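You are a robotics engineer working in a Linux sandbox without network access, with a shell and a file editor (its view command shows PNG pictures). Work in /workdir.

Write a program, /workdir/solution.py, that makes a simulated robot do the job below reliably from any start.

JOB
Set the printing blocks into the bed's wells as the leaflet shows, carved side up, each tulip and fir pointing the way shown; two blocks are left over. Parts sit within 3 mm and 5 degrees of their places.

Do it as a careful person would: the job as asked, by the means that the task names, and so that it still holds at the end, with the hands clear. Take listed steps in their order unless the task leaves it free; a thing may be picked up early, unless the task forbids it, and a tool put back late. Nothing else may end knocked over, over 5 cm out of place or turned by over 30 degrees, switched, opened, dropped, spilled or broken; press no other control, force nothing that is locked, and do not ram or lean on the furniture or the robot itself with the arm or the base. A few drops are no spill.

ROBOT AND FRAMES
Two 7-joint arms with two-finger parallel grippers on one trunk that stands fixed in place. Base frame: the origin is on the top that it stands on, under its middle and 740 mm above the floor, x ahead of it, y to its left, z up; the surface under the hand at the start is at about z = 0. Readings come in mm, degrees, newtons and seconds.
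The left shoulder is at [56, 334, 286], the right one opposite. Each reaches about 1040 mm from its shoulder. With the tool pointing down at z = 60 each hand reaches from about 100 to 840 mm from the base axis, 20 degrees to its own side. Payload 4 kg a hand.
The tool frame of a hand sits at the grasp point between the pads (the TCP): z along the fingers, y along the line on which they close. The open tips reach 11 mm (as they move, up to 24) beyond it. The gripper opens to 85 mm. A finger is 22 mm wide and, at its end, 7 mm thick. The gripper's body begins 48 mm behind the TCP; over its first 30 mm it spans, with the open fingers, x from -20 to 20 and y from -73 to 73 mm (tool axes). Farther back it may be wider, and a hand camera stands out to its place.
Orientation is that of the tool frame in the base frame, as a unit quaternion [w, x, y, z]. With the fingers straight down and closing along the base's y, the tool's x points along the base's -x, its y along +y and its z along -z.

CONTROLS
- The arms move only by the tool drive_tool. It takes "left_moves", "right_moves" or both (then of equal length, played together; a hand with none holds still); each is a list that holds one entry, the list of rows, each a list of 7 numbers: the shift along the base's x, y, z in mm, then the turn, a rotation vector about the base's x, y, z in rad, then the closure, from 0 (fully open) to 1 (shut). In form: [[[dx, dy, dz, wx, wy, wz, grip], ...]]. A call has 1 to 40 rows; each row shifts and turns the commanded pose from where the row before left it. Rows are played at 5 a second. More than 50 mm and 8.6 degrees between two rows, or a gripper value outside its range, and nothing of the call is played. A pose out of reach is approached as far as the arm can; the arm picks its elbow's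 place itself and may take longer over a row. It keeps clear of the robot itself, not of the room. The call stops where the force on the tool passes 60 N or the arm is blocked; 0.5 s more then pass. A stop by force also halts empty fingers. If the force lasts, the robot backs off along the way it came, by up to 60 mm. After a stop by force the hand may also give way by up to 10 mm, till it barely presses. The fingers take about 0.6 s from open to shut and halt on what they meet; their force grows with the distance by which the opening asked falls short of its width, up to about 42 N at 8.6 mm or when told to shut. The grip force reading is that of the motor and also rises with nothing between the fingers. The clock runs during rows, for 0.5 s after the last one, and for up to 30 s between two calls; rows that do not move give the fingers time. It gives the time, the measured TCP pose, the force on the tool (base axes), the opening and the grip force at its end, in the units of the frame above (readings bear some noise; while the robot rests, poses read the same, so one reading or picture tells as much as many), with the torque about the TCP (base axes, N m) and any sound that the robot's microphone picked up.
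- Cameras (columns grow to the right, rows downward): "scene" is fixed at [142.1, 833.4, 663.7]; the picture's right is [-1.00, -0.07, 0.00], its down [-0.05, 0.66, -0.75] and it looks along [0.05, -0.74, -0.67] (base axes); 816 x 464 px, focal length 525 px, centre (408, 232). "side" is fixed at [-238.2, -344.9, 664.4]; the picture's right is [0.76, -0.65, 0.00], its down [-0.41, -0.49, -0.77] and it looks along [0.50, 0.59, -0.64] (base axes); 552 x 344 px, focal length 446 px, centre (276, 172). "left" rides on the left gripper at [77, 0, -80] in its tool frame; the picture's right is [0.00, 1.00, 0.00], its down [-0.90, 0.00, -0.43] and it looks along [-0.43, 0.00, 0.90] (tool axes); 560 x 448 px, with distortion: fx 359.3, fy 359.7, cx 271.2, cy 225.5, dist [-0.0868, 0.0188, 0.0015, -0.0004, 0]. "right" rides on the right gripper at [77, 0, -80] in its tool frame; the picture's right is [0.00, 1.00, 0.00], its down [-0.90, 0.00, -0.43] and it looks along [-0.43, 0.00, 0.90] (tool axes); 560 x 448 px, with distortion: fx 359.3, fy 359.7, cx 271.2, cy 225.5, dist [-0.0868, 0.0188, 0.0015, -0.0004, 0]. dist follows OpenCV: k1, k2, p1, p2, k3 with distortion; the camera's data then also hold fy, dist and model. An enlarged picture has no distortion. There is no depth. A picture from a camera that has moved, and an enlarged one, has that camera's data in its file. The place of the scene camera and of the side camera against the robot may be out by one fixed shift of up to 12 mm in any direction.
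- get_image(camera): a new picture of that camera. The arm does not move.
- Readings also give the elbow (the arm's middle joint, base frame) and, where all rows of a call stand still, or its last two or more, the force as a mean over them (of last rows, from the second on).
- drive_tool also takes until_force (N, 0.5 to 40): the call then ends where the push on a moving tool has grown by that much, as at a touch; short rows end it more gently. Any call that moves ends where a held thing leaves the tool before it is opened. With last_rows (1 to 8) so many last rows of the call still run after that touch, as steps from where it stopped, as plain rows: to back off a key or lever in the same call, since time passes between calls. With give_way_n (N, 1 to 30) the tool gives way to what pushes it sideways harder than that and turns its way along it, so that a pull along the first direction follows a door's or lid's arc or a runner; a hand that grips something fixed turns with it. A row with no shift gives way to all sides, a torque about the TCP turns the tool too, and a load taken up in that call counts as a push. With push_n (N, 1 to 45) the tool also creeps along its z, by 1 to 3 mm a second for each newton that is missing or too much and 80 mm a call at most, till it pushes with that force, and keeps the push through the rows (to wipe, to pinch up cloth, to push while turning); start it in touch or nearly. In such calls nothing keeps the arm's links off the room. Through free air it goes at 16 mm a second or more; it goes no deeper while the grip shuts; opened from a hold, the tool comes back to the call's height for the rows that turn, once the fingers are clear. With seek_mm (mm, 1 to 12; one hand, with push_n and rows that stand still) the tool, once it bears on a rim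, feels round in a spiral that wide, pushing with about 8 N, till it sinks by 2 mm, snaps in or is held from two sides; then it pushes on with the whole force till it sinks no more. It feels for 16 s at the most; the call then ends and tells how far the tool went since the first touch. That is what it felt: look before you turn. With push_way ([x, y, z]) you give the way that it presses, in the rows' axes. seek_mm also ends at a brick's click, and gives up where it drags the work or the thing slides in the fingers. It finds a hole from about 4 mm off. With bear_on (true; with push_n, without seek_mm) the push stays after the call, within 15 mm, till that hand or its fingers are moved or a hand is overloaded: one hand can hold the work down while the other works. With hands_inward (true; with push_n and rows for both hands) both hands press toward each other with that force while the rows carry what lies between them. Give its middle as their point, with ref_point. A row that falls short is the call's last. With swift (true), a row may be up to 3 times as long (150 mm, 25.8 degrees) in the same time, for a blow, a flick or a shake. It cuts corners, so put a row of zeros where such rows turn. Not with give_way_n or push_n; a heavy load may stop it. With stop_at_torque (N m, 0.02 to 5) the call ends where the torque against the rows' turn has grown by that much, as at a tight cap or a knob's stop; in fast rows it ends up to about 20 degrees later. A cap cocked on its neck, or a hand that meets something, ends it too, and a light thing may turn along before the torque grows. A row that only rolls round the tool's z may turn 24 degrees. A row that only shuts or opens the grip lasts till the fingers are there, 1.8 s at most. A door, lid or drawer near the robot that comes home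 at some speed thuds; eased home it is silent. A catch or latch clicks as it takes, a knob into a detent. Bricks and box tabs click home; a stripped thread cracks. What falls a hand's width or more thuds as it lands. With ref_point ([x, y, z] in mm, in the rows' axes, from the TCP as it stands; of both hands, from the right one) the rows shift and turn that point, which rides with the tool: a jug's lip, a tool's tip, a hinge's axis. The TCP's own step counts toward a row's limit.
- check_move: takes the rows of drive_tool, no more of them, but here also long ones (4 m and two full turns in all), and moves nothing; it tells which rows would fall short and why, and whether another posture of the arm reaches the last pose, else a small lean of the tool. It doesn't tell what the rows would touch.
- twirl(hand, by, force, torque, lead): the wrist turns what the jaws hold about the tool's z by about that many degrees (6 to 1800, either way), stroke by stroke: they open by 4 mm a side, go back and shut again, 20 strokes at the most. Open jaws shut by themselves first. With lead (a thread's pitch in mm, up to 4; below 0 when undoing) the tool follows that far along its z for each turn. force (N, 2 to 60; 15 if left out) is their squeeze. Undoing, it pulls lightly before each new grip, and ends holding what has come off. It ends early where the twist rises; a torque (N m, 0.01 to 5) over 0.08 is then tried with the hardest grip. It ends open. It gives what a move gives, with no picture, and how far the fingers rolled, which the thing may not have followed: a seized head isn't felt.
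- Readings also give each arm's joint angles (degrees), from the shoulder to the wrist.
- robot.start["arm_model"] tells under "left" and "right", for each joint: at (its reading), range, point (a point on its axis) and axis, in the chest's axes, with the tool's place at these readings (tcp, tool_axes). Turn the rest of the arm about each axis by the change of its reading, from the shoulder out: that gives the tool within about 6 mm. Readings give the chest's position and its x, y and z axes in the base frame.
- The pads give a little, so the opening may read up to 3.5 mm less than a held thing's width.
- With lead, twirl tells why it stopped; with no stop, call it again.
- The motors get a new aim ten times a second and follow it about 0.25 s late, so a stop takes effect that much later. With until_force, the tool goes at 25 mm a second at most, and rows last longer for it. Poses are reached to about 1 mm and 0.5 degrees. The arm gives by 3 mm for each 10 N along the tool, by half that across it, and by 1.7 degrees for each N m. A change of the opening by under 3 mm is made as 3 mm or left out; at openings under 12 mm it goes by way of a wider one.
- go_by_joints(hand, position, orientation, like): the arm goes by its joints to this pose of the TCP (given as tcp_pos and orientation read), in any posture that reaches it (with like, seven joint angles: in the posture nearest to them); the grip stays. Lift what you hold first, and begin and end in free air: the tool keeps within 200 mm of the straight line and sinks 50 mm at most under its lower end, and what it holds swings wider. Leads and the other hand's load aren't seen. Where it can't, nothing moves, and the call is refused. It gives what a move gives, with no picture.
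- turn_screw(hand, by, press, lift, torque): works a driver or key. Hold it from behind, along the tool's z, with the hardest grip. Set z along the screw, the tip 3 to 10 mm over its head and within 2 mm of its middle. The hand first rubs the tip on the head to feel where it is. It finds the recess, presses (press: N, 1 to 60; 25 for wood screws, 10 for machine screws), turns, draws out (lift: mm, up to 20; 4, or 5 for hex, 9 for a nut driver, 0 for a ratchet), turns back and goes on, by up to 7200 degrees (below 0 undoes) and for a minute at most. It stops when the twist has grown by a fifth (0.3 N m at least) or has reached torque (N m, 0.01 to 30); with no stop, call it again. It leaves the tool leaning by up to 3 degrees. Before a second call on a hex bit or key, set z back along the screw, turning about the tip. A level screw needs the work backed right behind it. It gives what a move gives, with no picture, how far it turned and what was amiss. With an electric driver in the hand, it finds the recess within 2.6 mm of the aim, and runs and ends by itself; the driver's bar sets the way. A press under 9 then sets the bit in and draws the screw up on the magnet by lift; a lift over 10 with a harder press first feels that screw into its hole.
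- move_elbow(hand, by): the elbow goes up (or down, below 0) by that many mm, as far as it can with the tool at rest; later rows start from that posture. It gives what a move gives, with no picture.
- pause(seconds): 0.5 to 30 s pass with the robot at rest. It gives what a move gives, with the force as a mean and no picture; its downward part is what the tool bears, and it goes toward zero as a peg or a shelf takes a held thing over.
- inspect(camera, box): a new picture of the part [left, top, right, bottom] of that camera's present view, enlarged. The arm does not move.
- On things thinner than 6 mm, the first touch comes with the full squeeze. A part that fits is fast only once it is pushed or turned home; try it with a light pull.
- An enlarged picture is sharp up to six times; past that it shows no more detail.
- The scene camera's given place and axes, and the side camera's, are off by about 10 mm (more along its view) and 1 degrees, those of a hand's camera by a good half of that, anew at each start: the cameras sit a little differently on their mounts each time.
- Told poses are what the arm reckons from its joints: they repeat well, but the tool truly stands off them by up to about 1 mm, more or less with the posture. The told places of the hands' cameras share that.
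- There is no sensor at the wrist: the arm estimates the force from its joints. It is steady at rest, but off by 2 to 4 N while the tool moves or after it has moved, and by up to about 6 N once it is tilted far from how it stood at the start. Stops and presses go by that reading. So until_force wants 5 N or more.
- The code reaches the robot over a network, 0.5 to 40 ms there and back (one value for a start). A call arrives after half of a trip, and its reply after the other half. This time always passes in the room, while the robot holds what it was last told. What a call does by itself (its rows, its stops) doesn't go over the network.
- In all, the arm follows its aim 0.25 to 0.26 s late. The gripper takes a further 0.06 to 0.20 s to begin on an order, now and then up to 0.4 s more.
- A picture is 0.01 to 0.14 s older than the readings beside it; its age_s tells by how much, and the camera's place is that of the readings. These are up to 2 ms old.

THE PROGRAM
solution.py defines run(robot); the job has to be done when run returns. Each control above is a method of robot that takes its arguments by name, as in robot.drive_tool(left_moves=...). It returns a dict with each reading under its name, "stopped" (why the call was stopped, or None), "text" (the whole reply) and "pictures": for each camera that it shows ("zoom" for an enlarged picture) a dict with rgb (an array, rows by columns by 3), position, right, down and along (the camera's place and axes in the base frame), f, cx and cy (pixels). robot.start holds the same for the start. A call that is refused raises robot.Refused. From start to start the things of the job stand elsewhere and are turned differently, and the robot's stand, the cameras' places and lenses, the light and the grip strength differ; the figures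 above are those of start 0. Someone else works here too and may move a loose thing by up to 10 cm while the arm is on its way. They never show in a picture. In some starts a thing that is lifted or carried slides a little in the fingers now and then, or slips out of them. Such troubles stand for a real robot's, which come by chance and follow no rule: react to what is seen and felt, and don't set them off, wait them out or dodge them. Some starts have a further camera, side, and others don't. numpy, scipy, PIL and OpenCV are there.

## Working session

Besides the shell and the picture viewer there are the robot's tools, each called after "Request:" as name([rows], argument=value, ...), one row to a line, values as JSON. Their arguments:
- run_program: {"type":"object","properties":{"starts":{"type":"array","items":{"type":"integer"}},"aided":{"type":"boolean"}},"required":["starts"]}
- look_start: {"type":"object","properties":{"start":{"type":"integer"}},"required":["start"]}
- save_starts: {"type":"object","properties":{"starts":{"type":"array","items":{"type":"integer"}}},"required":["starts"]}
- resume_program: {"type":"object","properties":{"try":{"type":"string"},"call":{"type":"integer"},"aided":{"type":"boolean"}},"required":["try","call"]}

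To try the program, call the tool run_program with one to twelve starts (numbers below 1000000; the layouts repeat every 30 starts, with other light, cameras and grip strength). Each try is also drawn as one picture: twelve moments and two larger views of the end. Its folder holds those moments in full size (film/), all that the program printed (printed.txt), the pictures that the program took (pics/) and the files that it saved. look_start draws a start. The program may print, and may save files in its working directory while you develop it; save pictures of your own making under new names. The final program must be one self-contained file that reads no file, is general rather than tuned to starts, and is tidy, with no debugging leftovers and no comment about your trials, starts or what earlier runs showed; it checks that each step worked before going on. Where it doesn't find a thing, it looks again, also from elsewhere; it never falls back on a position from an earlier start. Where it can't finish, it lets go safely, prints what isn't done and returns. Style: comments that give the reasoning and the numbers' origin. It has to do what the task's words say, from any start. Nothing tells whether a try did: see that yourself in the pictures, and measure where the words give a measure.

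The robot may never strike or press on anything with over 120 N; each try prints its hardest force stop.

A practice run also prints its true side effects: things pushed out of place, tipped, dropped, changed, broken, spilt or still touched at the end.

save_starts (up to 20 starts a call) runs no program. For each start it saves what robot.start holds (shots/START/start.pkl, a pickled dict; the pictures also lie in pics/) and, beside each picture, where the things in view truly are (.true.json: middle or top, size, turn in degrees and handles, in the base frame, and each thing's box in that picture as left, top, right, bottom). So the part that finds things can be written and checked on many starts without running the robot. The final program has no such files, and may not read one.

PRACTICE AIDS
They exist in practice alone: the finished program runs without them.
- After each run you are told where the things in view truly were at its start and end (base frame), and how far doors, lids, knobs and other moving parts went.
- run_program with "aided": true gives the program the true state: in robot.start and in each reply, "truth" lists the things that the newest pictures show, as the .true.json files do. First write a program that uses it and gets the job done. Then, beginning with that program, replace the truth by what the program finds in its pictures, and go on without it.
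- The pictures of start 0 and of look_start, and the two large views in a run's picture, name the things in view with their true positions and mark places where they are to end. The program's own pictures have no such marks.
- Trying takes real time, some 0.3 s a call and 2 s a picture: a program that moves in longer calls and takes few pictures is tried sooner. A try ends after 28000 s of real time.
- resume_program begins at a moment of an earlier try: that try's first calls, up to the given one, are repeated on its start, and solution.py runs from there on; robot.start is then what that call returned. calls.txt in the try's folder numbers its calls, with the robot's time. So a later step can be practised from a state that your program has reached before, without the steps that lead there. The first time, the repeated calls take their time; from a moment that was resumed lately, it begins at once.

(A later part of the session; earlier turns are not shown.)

View /workdir/v/sc0.png

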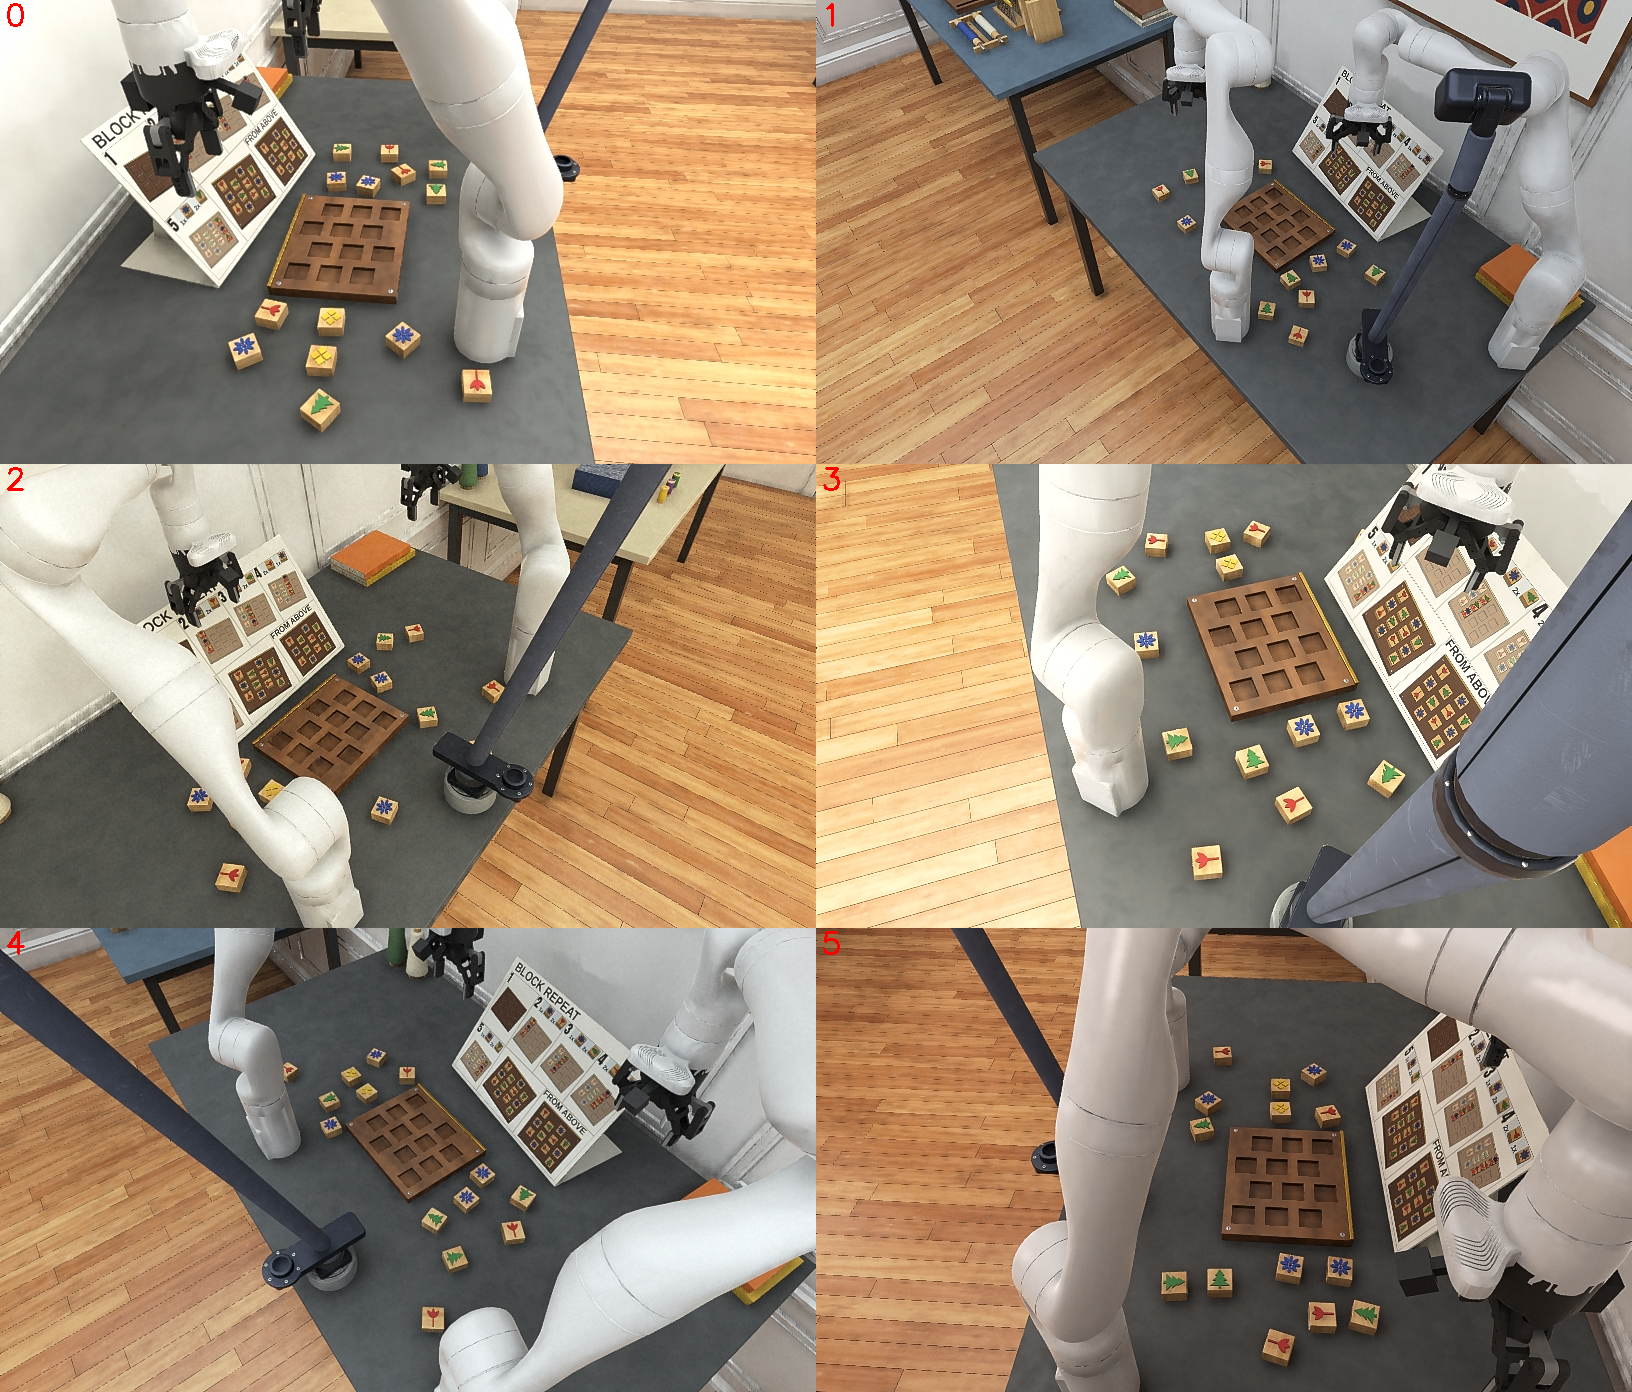

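View /workdir/v/sc6.png

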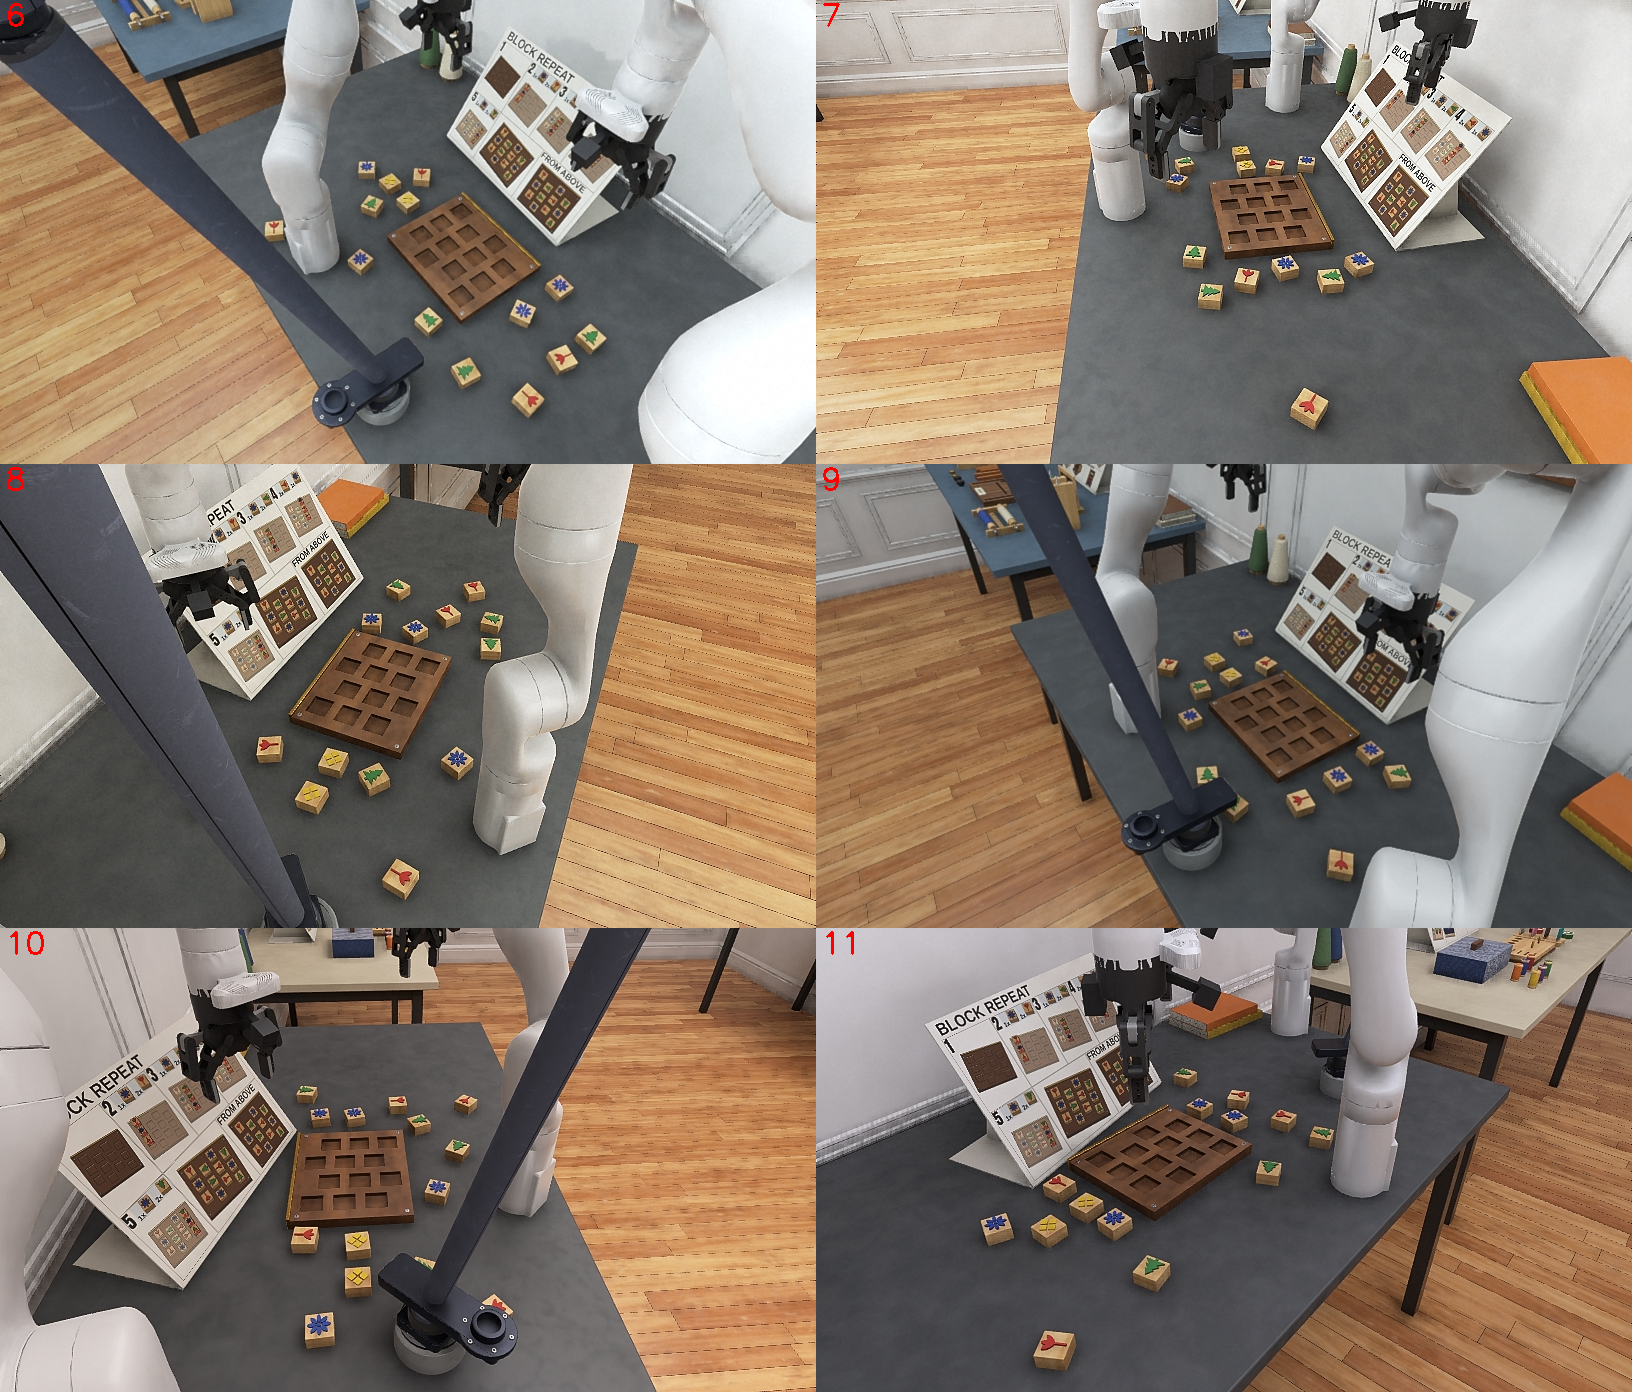

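```bash
cd /workdir; cat > lay.py <<'E'
import pickle,cv2,numpy as np,json
def load(i): return pickle.load(open(f'shots/{i}/start.pkl','rb'))
def things(i):
    T={}
    import glob
    for j in (i,i+30,i+60):
      for f in glob.glob(f'shots/{j}/pics/*.true.json'):
        for t in json.load(open(f))['things']:
            T[(t['name'],tuple(t['centre']))]=t
    return list(T.values())
if __name__=='__main__':
  ims=[]
  S=0.26
  for i in range(30):
    im=np.full((250,370,3),255,np.uint8)
    def px(p): return (int(185-p[1]*S),int(215-p[0]*S))
    for c,r in (((60,330),48),((60,-330),48),((0,0),45)):
        cv2.circle(im,px(c),int(r*S),(0,0,0),1)
    for t in things(i):
        a=np.radians(t['yaw']);R=np.array([[np.cos(a),-np.sin(a)],[np.sin(a),np.cos(a)]])
        q=[px(np.array(t['centre'][:2])+R@(np.array(k)*np.array(t['size'][:2])/2)) for k in ((1,1),(1,-1),(-1,-1),(-1,1))]
        col={'tul':(0,0,255),'ros':(255,0,0),'fir':(0,160,0),'loz':(0,200,220)}.get(t['name'][:3])
        if col: cv2.fillPoly(im,[np.array(q)],col)
        else: cv2.polylines(im,[np.array(q)],True,(100,100,100))
    cv2.putText(im,str(i),(5,20),0,0.7,(0,0,0),2);cv2.rectangle(im,(0,0),(369,249),(0,0,0))
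    ims.append(im)
  cv2.imwrite('v/lay.png',np.vstack([np.hstack(ims[k:k+5]) for k in range(0,30,5)]))
  for i in range(30):
    B=[t for t in things(i) if 'block' in t['name']]
    P=np.array([t['centre'][:2] for t in B])
    d=np.linalg.norm(P[:,None]-P[None],axis=2)+np.eye(len(P))*999
    print(i,len(B),'minsep %.0f'%d.min(),'Lbase %.0f'%np.linalg.norm(P-[60,330],axis=1).min(),'Rbase %.0f'%np.linalg.norm(P-[60,-330],axis=1).min(),'mast %.0f'%np.linalg.norm(P,axis=1).min())
E
python3 lay.py
```

```text
0 14 minsep 68 Lbase 93 Rbase 245 mast 152
1 16 minsep 1 Lbase 96 Rbase 358 mast 169
2 14 minsep 72 Lbase 135 Rbase 89 mast 94
3 14 minsep 72 Lbase 105 Rbase 364 mast 156
4 14 minsep 72 Lbase 119 Rbase 135 mast 220
5 12 minsep 62 Lbase 125 Rbase 174 mast 220
6 14 minsep 72 Lbase 98 Rbase 222 mast 154
7 13 minsep 69 Lbase 363 Rbase 138 mast 132
8 14 minsep 71 Lbase 319 Rbase 123 mast 153
9 14 minsep 70 Lbase 112 Rbase 200 mast 99
10 14 minsep 72 Lbase 247 Rbase 144 mast 97
11 14 minsep 64 Lbase 128 Rbase 392 mast 211
12 14 minsep 69 Lbase 152 Rbase 293 mast 116
13 13 minsep 67 Lbase 100 Rbase 113 mast 130
14 14 minsep 66 Lbase 100 Rbase 205 mast 135
15 13 minsep 72 Lbase 154 Rbase 155 mast 98
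16 13 minsep 62 Lbase 100 Rbase 111 mast 148
17 14 minsep 72 Lbase 110 Rbase 135 mast 113
18 14 minsep 62 Lbase 97 Rbase 251 mast 136
19 13 minsep 91 Lbase 348 Rbase 108 mast 103
20 12 minsep 62 Lbase 229 Rbase 100 mast 113
21 14 minsep 64 Lbase 94 Rbase 378 mast 168
22 14 minsep 64 Lbase 142 Rbase 215 mast 150
23 14 minsep 63 Lbase 91 Rbase 188 mast 184
24 12 minsep 66 Lbase 303 Rbase 100 mast 105
25 12 minsep 70 Lbase 134 Rbase 145 mast 164
26 14 minsep 61 Lbase 118 Rbase 255 mast 186
27 12 minsep 79 Lbase 84 Rbase 163 mast 132
28 12 minsep 67 Lbase 289 Rbase 89 mast 133
29 12 minsep 73 Lbase 172 Rbase 180 mast 150
```

View /workdir/v/lay.png

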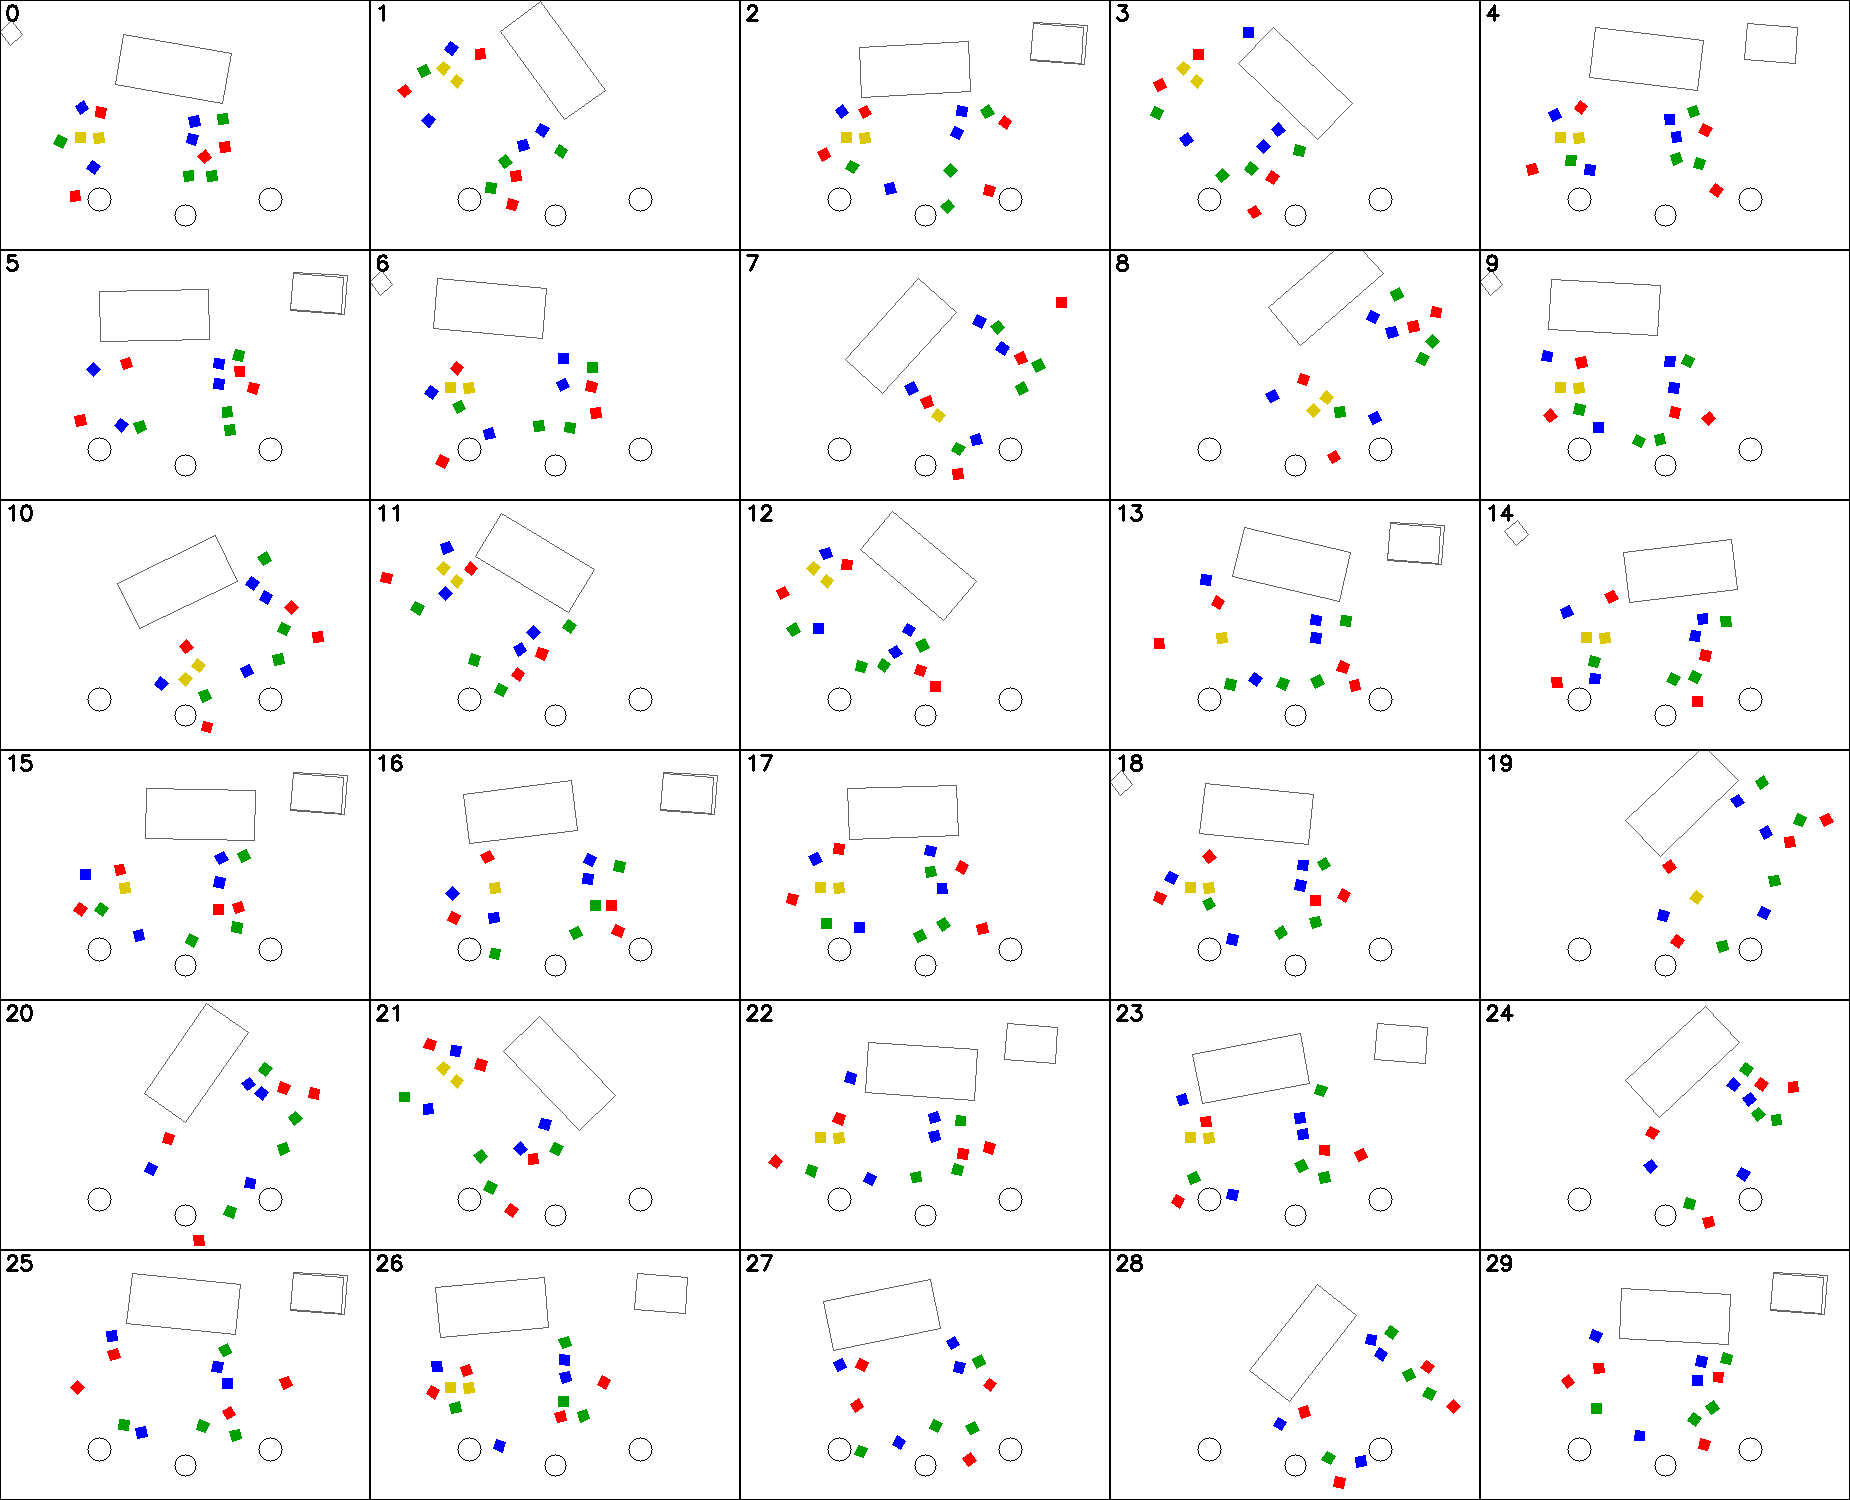

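```bash
cd /workdir; cat > xl.py <<'E'
import numpy as np, cv2, pickle, json
from scipy.spatial.transform import Rotation as Rot
def q2R(q): return Rot.from_quat([q[1],q[2],q[3],q[0]]).as_matrix()
def R2q(R):
    x,y,z,w=Rot.from_matrix(R).as_quat(); return [float(w),float(x),float(y),float(z)]
def Rz(a): return Rot.from_euler('z',a,degrees=True).as_matrix()
def Ry(a): return Rot.from_euler('y',a,degrees=True).as_matrix()
DOWN=np.diag([-1.,1,-1])
class X:
    def __init__(s,robot):
        s.r=robot; s.last=robot.start; s.g={'left':0,'right':0}
    def pose(s,h): return np.array(s.last[h+'_tcp_pos']),q2R(s.last[h+'_orientation'])
    def rows(s,h,p,R,g,step=40,ang=8):
        p0,R0=s.pose(h); d=np.array(p)-p0; w=Rot.from_matrix(R@R0.T).as_rotvec()
        n=int(max(1,np.ceil(np.linalg.norm(d)/step),np.ceil(np.degrees(np.linalg.norm(w))/ang)))
        return [[*map(float,d/n),*map(float,w/n),g]]*n
    def go(s,h,p,R,g=None,step=40,ang=8,**k):
        if g is not None: s.g[h]=g
        s.last=s.r.drive_tool(**{h+'_moves':[s.rows(h,p,R,s.g[h],step,ang)]},**k)
        return s.last
def proj(c,P):
    d=np.array(P,float)-c['position']
    x,y,z=d@c['right'],d@c['down'],d@c['along']
    return c['cx']+c['f']*x/z,c['cy']+c['f']*y/z
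E
cat xl.py > solution.py; cat >> solution.py <<'E'
def run(robot):
    x=X(robot)
    print(json.dumps(robot.start['truth'])[:3000])
    T=robot.start['truth']
    T=T['things'] if isinstance(T,dict) else T
    L=[t for t in T if t['name']=='leaflet'][0]
    c=np.array(L['centre']); a=L['yaw']+90
    h='right'
    R=Rz(a)@Ry(-25)@DOWN
    p=c+Rz(a)@np.array([-190,0,170])
    r=x.go(h,p,R); print(r['text']); print(r.keys(), r['pictures'].keys())
    r=robot.get_image(camera=h); print(r['text'])
    for k,b in enumerate([[0,0,560,448],[0,0,280,224],[280,0,560,224],[0,160,280,384],[280,160,560,384]]):
        r=robot.inspect(camera=h,box=b); z=r['pictures']['zoom']; print({k:(v if k!='rgb' else v.shape) for k,v in z.items()}, r['text'])
E
```

```text
(no output)
```

Request:
run_program(starts=[0], aided=true)

```text
start 0: the program ran to its end; ended at 2 s after 7 calls; force stops 0; side effects: none; picture: runs/003_start0/film.png
truly, at the start (base frame, mm): tulip block middle [224.0, -76.0, 13.0], turned 42.0 degrees; rosette block middle [360.0, -36.0, 13.0], turned 12.0 degrees; tulip block middle [394.0, 324.0, 13.0], turned 80.0 degrees; fir block middle [151.0, -103.0, 13.0], turned -85.0 degrees; fir block middle [368.0, -147.0, 13.0], turned 96.0 degrees; rosette block middle [292.0, -28.0, 13.0], turned -15.0 degrees; rosette block middle [183.0, 353.0, 13.0], turned 53.0 degrees; tulip block middle [262.0, -154.0, 13.0], turned -175.0 degrees; tulip block middle [73.0, 422.0, 13.0], turned 4.0 degrees; fir block middle [151.0, -14.0, 13.0], turned 5.0 degrees; rosette block middle [413.0, 396.0, 13.0], turned 124.0 degrees; fir block middle [282.0, 479.0, 13.0], turned -31.0 degrees; leaflet middle [561.0, 45.0, 133.0], turned -100.0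 degrees; lozenge block middle [297.0, 330.0, 13.0], turned 95.0 degrees; lozenge block middle [297.0, 402.0, 13.0], turned 91.0 degrees
truly, at the end (base frame, mm): tulip block middle [224.0, -76.0, 13.0], turned 42.0 degrees; rosette block middle [360.0, -36.0, 13.0], turned 12.0 degrees; tulip block middle [394.0, 324.0, 13.0], turned 80.0 degrees; fir block middle [151.0, -103.0, 13.0], turned -85.0 degrees; fir block middle [368.0, -147.0, 13.0], turned 96.0 degrees; rosette block middle [292.0, -28.0, 13.0], turned -15.0 degrees; rosette block middle [183.0, 353.0, 13.0], turned 53.0 degrees; tulip block middle [262.0, -154.0, 13.0], turned -175.0 degrees; tulip block middle [73.0, 422.0, 13.0], turned 4.0 degrees; fir block middle [151.0, -14.0, 13.0], turned 5.0 degrees; rosette block middle [413.0, 396.0, 13.0], turned 124.0 degrees; fir block middle [282.0, 479.0, 13.0], turned -31.0 degrees; leaflet middle [561.0, 45.0, 133.0], turned -100.0 degrees; lozenge block middle [297.0, 330.0, 13.0], turned 95.0 degrees; lozenge block middle [297.0, 402.0, 13.0], turned 91.0 degrees
elbow: [188.0, 484.1, 656.0]
right_tcp_pos: [373.3, 78.0, 302.6]
right_orientation: [0.215, 0.085, 0.973, -0.02]
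right_ft_force: [-0.5, 0.3, 0.6]
right_moment: [0.07, -0.27, -0.04]
right_gripper_width: 85.2
right_gripper_force: 0.2
right_joint angles: [70.8, 23.4, 6.3, 83.0, 23.3, 68.8, 97.2]
right_elbow: [120.0, -172.9, 672.0]
right joints allow a turn about the tool's z of: [310.0, -90.0]
chest position: [-0.1, -0.2, 285.8]
chest axes: [[1.0, 0.0, 0.0], [0.0, 1.0, 0.0], [0.0, 0.0, 1.0]]
dict_keys(['stopped', 'text', 'clock', 'left_tcp_pos', 'left_orientation', 'left_ft_force', 'left_moment', 'left_gripper_width', 'left_gripper_force', 'left_joint angles', 'left_elbow', 'right_tcp_pos', 'right_orientation', 'right_ft_force', 'right_moment', 'right_gripper_width', 'right_gripper_force', 'right_joint angles', 'right_elbow', "right joints allow a turn about the tool's z of", 'chest position', 'chest axes', 'truth', 'pictures']) dict_keys([])
taken
{'position': array([271.4,  95.8, 342.6]), 'right': array([ 1.747e-01,  9.847e-01, -5.000e-04]), 'down': array([ 0.6274, -0.1109,  0.7707]), 'along': array([ 0.7589, -0.1349, -0.6372]), 'f': 329.5, 'cx': 270.1, 'cy': 225.4, 'age_s': 0.022, 'rgb': (445, 560, 3)} 0.92 times; it has an f, cx and cy of its own
{'position': array([271.4,  95.8, 342.6]), 'right': array([ 1.747e-01,  9.847e-01, -5.000e-04]), 'down': array([ 0.6274, -0.1109,  0.7708]), 'along': array([ 0.7589, -0.1349, -0.6371]), 'f': 659.2, 'cx': 540.4, 'cy': 448.1, 'age_s': 0.052, 'rgb': (445, 560, 3)} 1.83 times; it has an f, cx and cy of its own
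{'position': array([271.4,  95.7, 342.5]), 'right': array([ 1.745e-01,  9.847e-01, -5.000e-04]), 'down': array([ 0.6274, -0.1107,  0.7708]), 'along': array([ 0.7589, -0.1348, -0.6371]), 'f': 654.9, 'cx': -14.7, 'cy': 448.1, 'age_s': 0.025, 'rgb': (445, 560, 3)} 1.82 times; it has an f, cx and cy of its own
{'position': array([271.5,  95.7, 342.5]), 'right': array([ 1.744e-01,  9.847e-01, -5.000e-04]), 'down': array([ 0.6274, -0.1107,  0.7708]), 'along': array([ 0.7589, -0.1347, -0.6371]), 'f': 675.4, 'cx': 542.2, 'cy': 130.0, 'age_s': 0.022, 'rgb': (445, 560, 3)} 1.88 times; it has an f, cx and cy of its own
{'position': array([271.5,  95.6, 342.5]), 'right': array([ 1.743e-01,  9.847e-01, -4.000e-04]), 'down': array([ 0.6274, -0.1107,  0.7707]), 'along': array([ 0.7589, -0.1346, -0.6371]), 'f': 669.9, 'cx': -16.5, 'cy': 130.2, 'age_s': 0.029, 'rgb': (445, 560, 3)} 1.86 times; it has an f, cx and cy of its own
```

```bash
cd /workdir; ls -R runs/003_start0; cat runs/003_start0/calls.txt; head -c 600 runs/003_start0/printed.txt; python3 -c "
import cv2,glob,numpy as np
f=sorted(glob.glob('runs/003_start0/pics/*zoom*.png'));print(f)
i=[cv2.imread(k) for k in f[1:]]
cv2.imwrite('v/a.png',np.vstack([np.hstack(i[:2]),np.hstack(i[2:])])[::-1,::-1])"
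```

```text
runs/003_start0:
calls.txt
film
film.png
pics
printed.txt
solution.py

runs/003_start0/film:
00_0s.png
01_0s.png
02_0s.png
03_0s.png
04_0s.png
05_0s.png
06_2s.png
07_2s.png
08_2s.png
09_2s.png
10_2s.png
11_2s.png

runs/003_start0/pics:
000_left.json
000_left.png
000_right.json
000_right.png
000_scene.json
000_scene.png
000_side.json
000_side.png
002_right.json
002_right.png
003_zoom.json
003_zoom.png
004_zoom.json
004_zoom.png
005_zoom.json
005_zoom.png
006_zoom.json
006_zoom.png
007_zoom.json
007_zoom.png
1 1.5 s drive_tool
2 1.5 s get_image
3 1.5 s inspect
4 1.6 s inspect
5 1.6 s inspect
6 1.6 s inspect
7 1.7 s inspect
[{"name": "tulip block", "centre": [224.0, -76.0, 13.0], "size": [38.0, 38.0, 26.0], "yaw": 42.0, "tilt": 0, "foot_top_z": [0.0, 26.0]}, {"name": "rosette block", "centre": [360.0, -36.0, 13.0], "size": [38.0, 38.0, 26.0], "yaw": 12.0, "tilt": 0, "foot_top_z": [0.0, 26.0]}, {"name": "tulip block", "centre": [394.0, 324.0, 13.0], "size": [38.0, 38.0, 26.0], "yaw": 80.0, "tilt": 0, "foot_top_z": [0.0, 26.0]}, {"name": "fir block", "centre": [151.0, -103.0, 13.0], "size": [38.0, 38.0, 26.0], "yaw": -85.0, "tilt": 0, "foot_top_z": [0.0, 26.0]}, {"name": "fir block", "centre": [368.0, -147.0, 13.0]['runs/003_start0/pics/003_zoom.png', 'runs/003_start0/pics/004_zoom.png', 'runs/003_start0/pics/005_zoom.png', 'runs/003_start0/pics/006_zoom.png', 'runs/003_start0/pics/007_zoom.png']
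```

View /workdir/v/a.png

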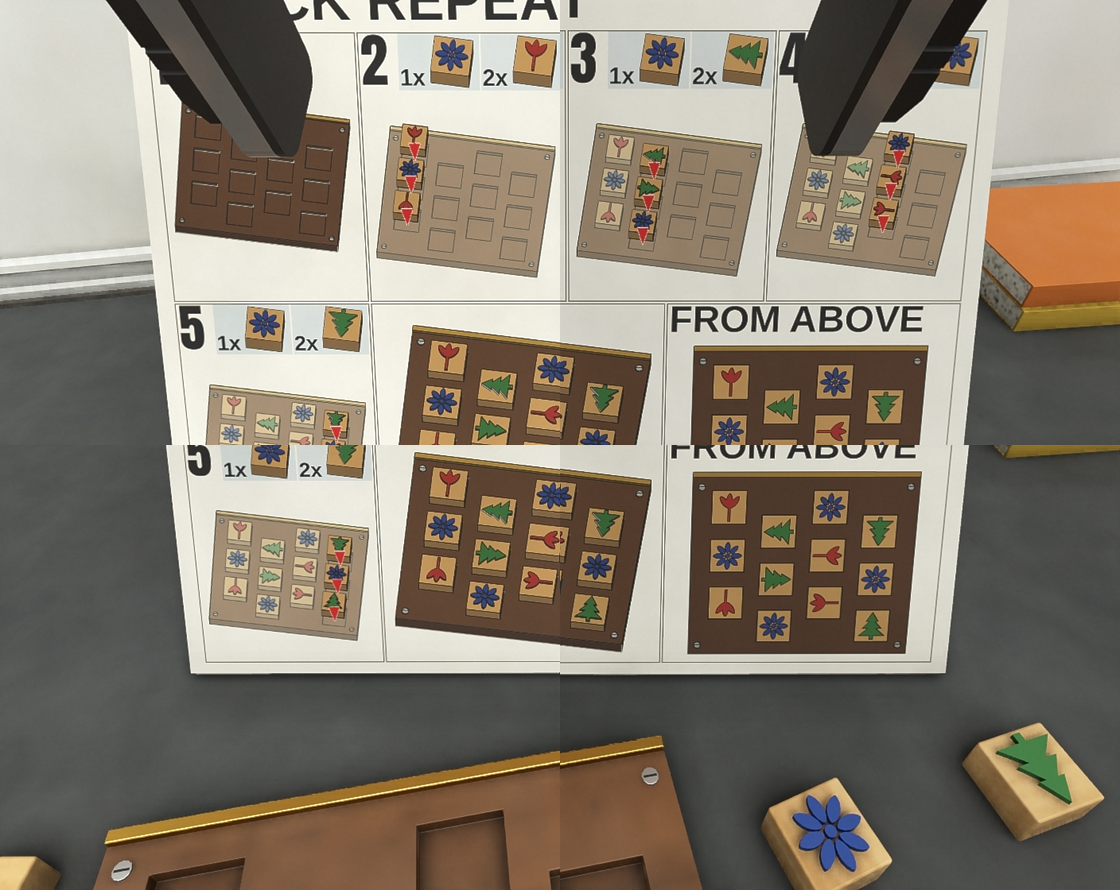

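View /workdir/runs/003_start0/film.png

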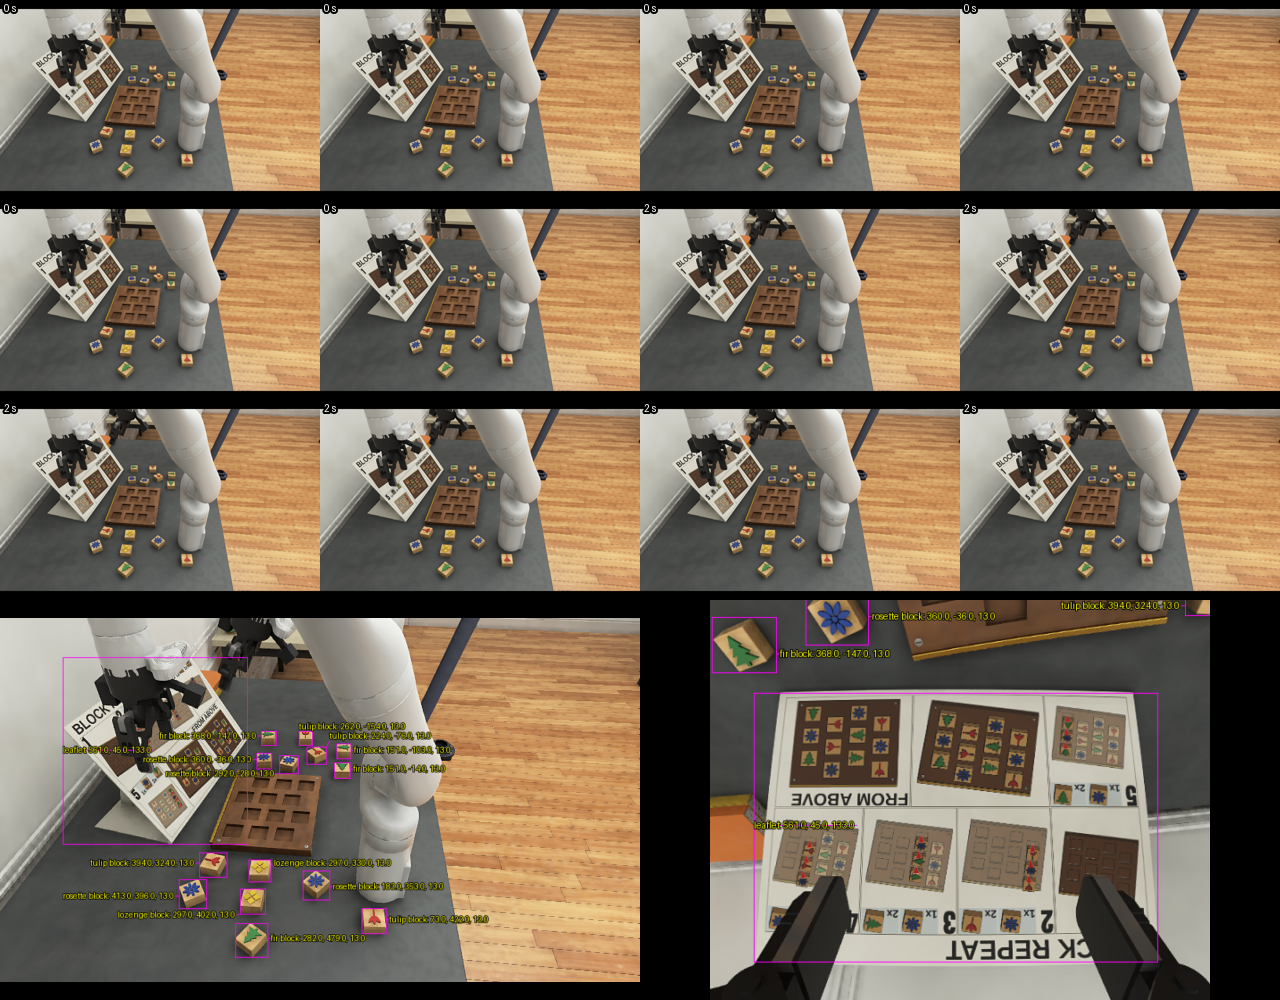

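```bash
cd /workdir; cat > rect.py <<'E'
import numpy as np,cv2,json
from lay import load,things
from xl import *
def project(c,P):
    d=P-np.array(c['position'])
    x,y,z=d@np.array(c['right']),d@np.array(c['down']),d@np.array(c['along'])
    x=x/z;y=y/z
    if 'dist' in c:
        k1,k2,p1,p2,k3=c['dist'];r2=x*x+y*y;s=1+k1*r2+k2*r2*r2
        x,y=x*s+2*p1*x*y+p2*(r2+2*x*x),y*s+p1*(r2+2*y*y)+2*p2*x*y
    return c['cx']+c['f']*x,c['cy']+c.get('fy',c['f'])*y
ims=[]
for i in range(30):
    s=load(i);L=[t for t in things(i) if t['name']=='leaflet'][0]
    R=Rz(L['yaw']+90); o=np.array([*L['centre'][:2],0])+R@[-96,0,0]
    up=R@[np.cos(np.radians(55)),0,np.sin(np.radians(55))]; rt=R@[0,-1,0]
    u,v=np.meshgrid(np.arange(50,230,.6),np.arange(150,-10,-.6))
    P=o+u[...,None]*rt+v[...,None]*up
    best=None
    for cn,c in s['pictures'].items():
        a,b=project(c,P)
        im=cv2.remap(c['rgb'],a.astype('f4'),b.astype('f4'),cv2.INTER_CUBIC)
        hsv=cv2.cvtColor(im,cv2.COLOR_RGB2HSV)
        sc=((hsv[...,0]>100)&(hsv[...,0]<130)&(hsv[...,1]>110)&(hsv[...,2]>50)).sum()*(2 if cn in('left','right') else 1)
        if best is None or sc>best[0]: best=(sc,im)
    im=best[1][:,:,::-1].copy();cv2.putText(im,str(i),(5,20),0,0.7,(0,0,255),2);ims.append(im)
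cv2.imwrite('v/a.png',np.vstack([np.hstack(ims[k:k+6]) for k in range(0,30,6)]))
E
python3 rect.py
```

```text
(no output)
```

View /workdir/v/a.png

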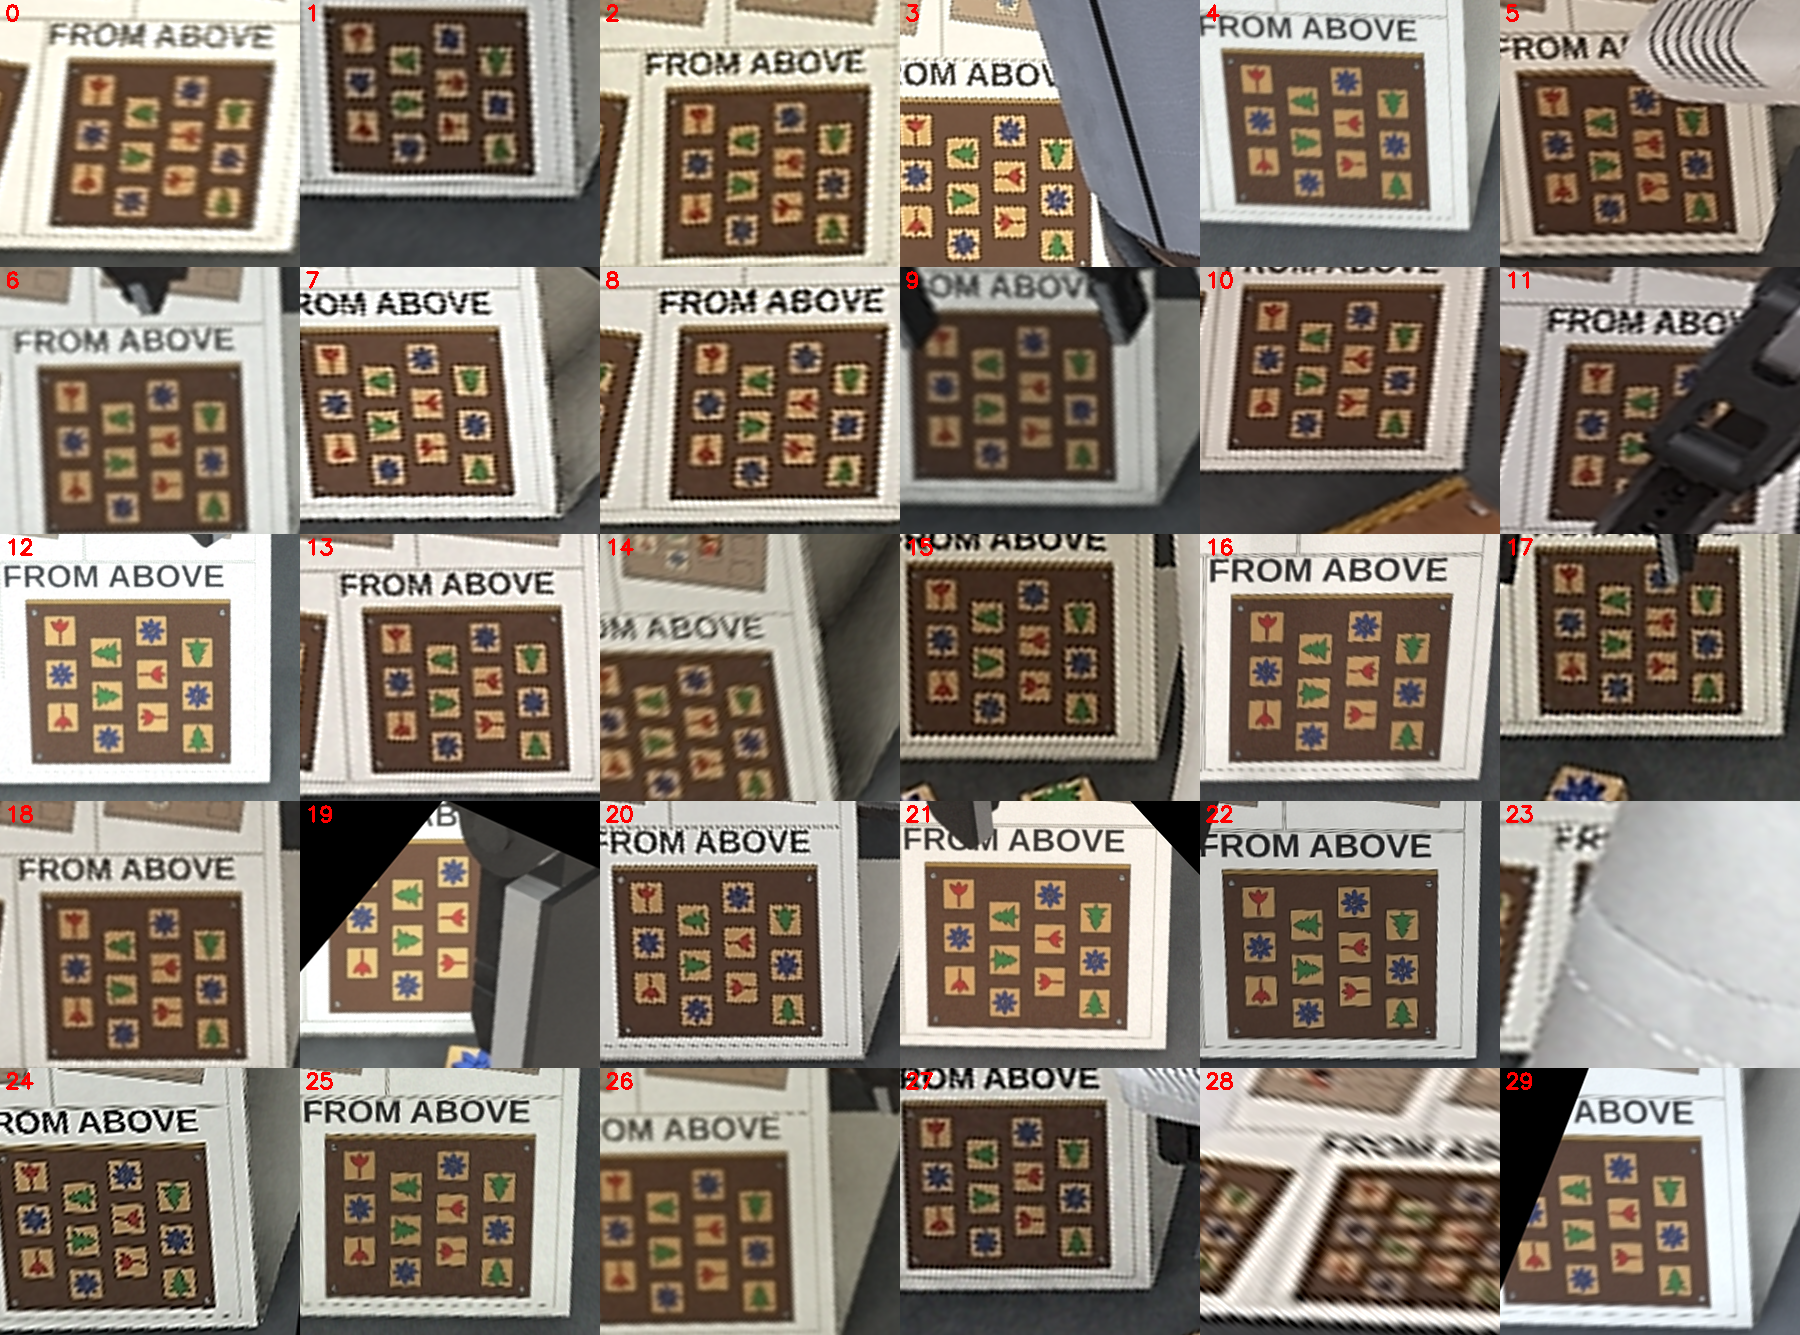

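```bash
cd /workdir; cat xl.py > solution.py; cat >> solution.py <<'E'
def run(robot):
    x=X(robot); log=[]
    def keep(tag,r): log.append((tag,r)); return r
    def still(h): x.last=robot.pause(seconds=0.5)
    def zoom(tag,cam,c,P,half):
        u,v=proj(c,P); H,W=c['rgb'].shape[:2]
        return keep(tag,robot.inspect(camera=cam,box=[int(max(0,u-half*1.25)),int(max(0,v-half)),int(min(W,u+half*1.25)),int(min(H,v+half))]))
    h='right'
    x.go('left',[380,560,300],DOWN)
    R=Rz(-10)@Ry(-25)@DOWN
    x.go(h,[400,-60,190],R); still(h)
    r=keep('leaf',robot.get_image(camera=h))
    zoom('leafz',h,r['pictures'][h],[490,-80,55],95)
    x.go(h,[330,100,250],DOWN)
    for yaw,p,t in [(0,[330,145,200],0),(0,[310,145,130],0),(45,[300,145,200],0),(90,[290,160,200],0),(-45,[300,145,200],0),(-90,[290,130,200],0),(-135,[280,130,200],0),(0,[370,145,200],20)]:
        r=x.go(h,p,Rz(yaw)@Ry(t)@DOWN); still(h); print(yaw,p,r['stopped'],r['right_tcp_pos'],r['right_joint angles'])
        keep('bed',robot.get_image(camera=h))
    for nm,P in (('tulip',[224,-76,26]),('ros',[292,-28,26]),('fir',[368,-147,26])):
        R=Ry(25.5)@DOWN
        x.go(h,np.array(P)+[0,0,200]-R@[77,0,-80],R); still(h)
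        r=keep(nm,robot.get_image(camera=h)); zoom(nm+'z',h,r['pictures'][h],P,55)
    x.go(h,[330,-60,200],DOWN)
    for nm,P in (('tulip',[224,-76,26]),('ros',[292,-28,26]),('fir',[368,-147,26])):
        x.go(h,np.array(P)+[0,0,70],DOWN); still(h)
        r=keep(nm+'o',robot.get_image(camera=h)); zoom(nm+'oz',h,r['pictures'][h],P,80)
    x.go(h,[330,-60,200],DOWN)
    for p in ([151,-14,15],[80,0,15],[0,-95,15],[-99,-55,15],[150,-250,15],[183,353,15]):
        r=robot.check_move(right_moves=[x.rows(h,[p[0],p[1],200],DOWN,0,4000,360)+[[0,0,-185,0,0,0,0]]]); print(p,r)
    pickle.dump(log,open('log.pkl','wb'))
E
```

```text
(no output)
```

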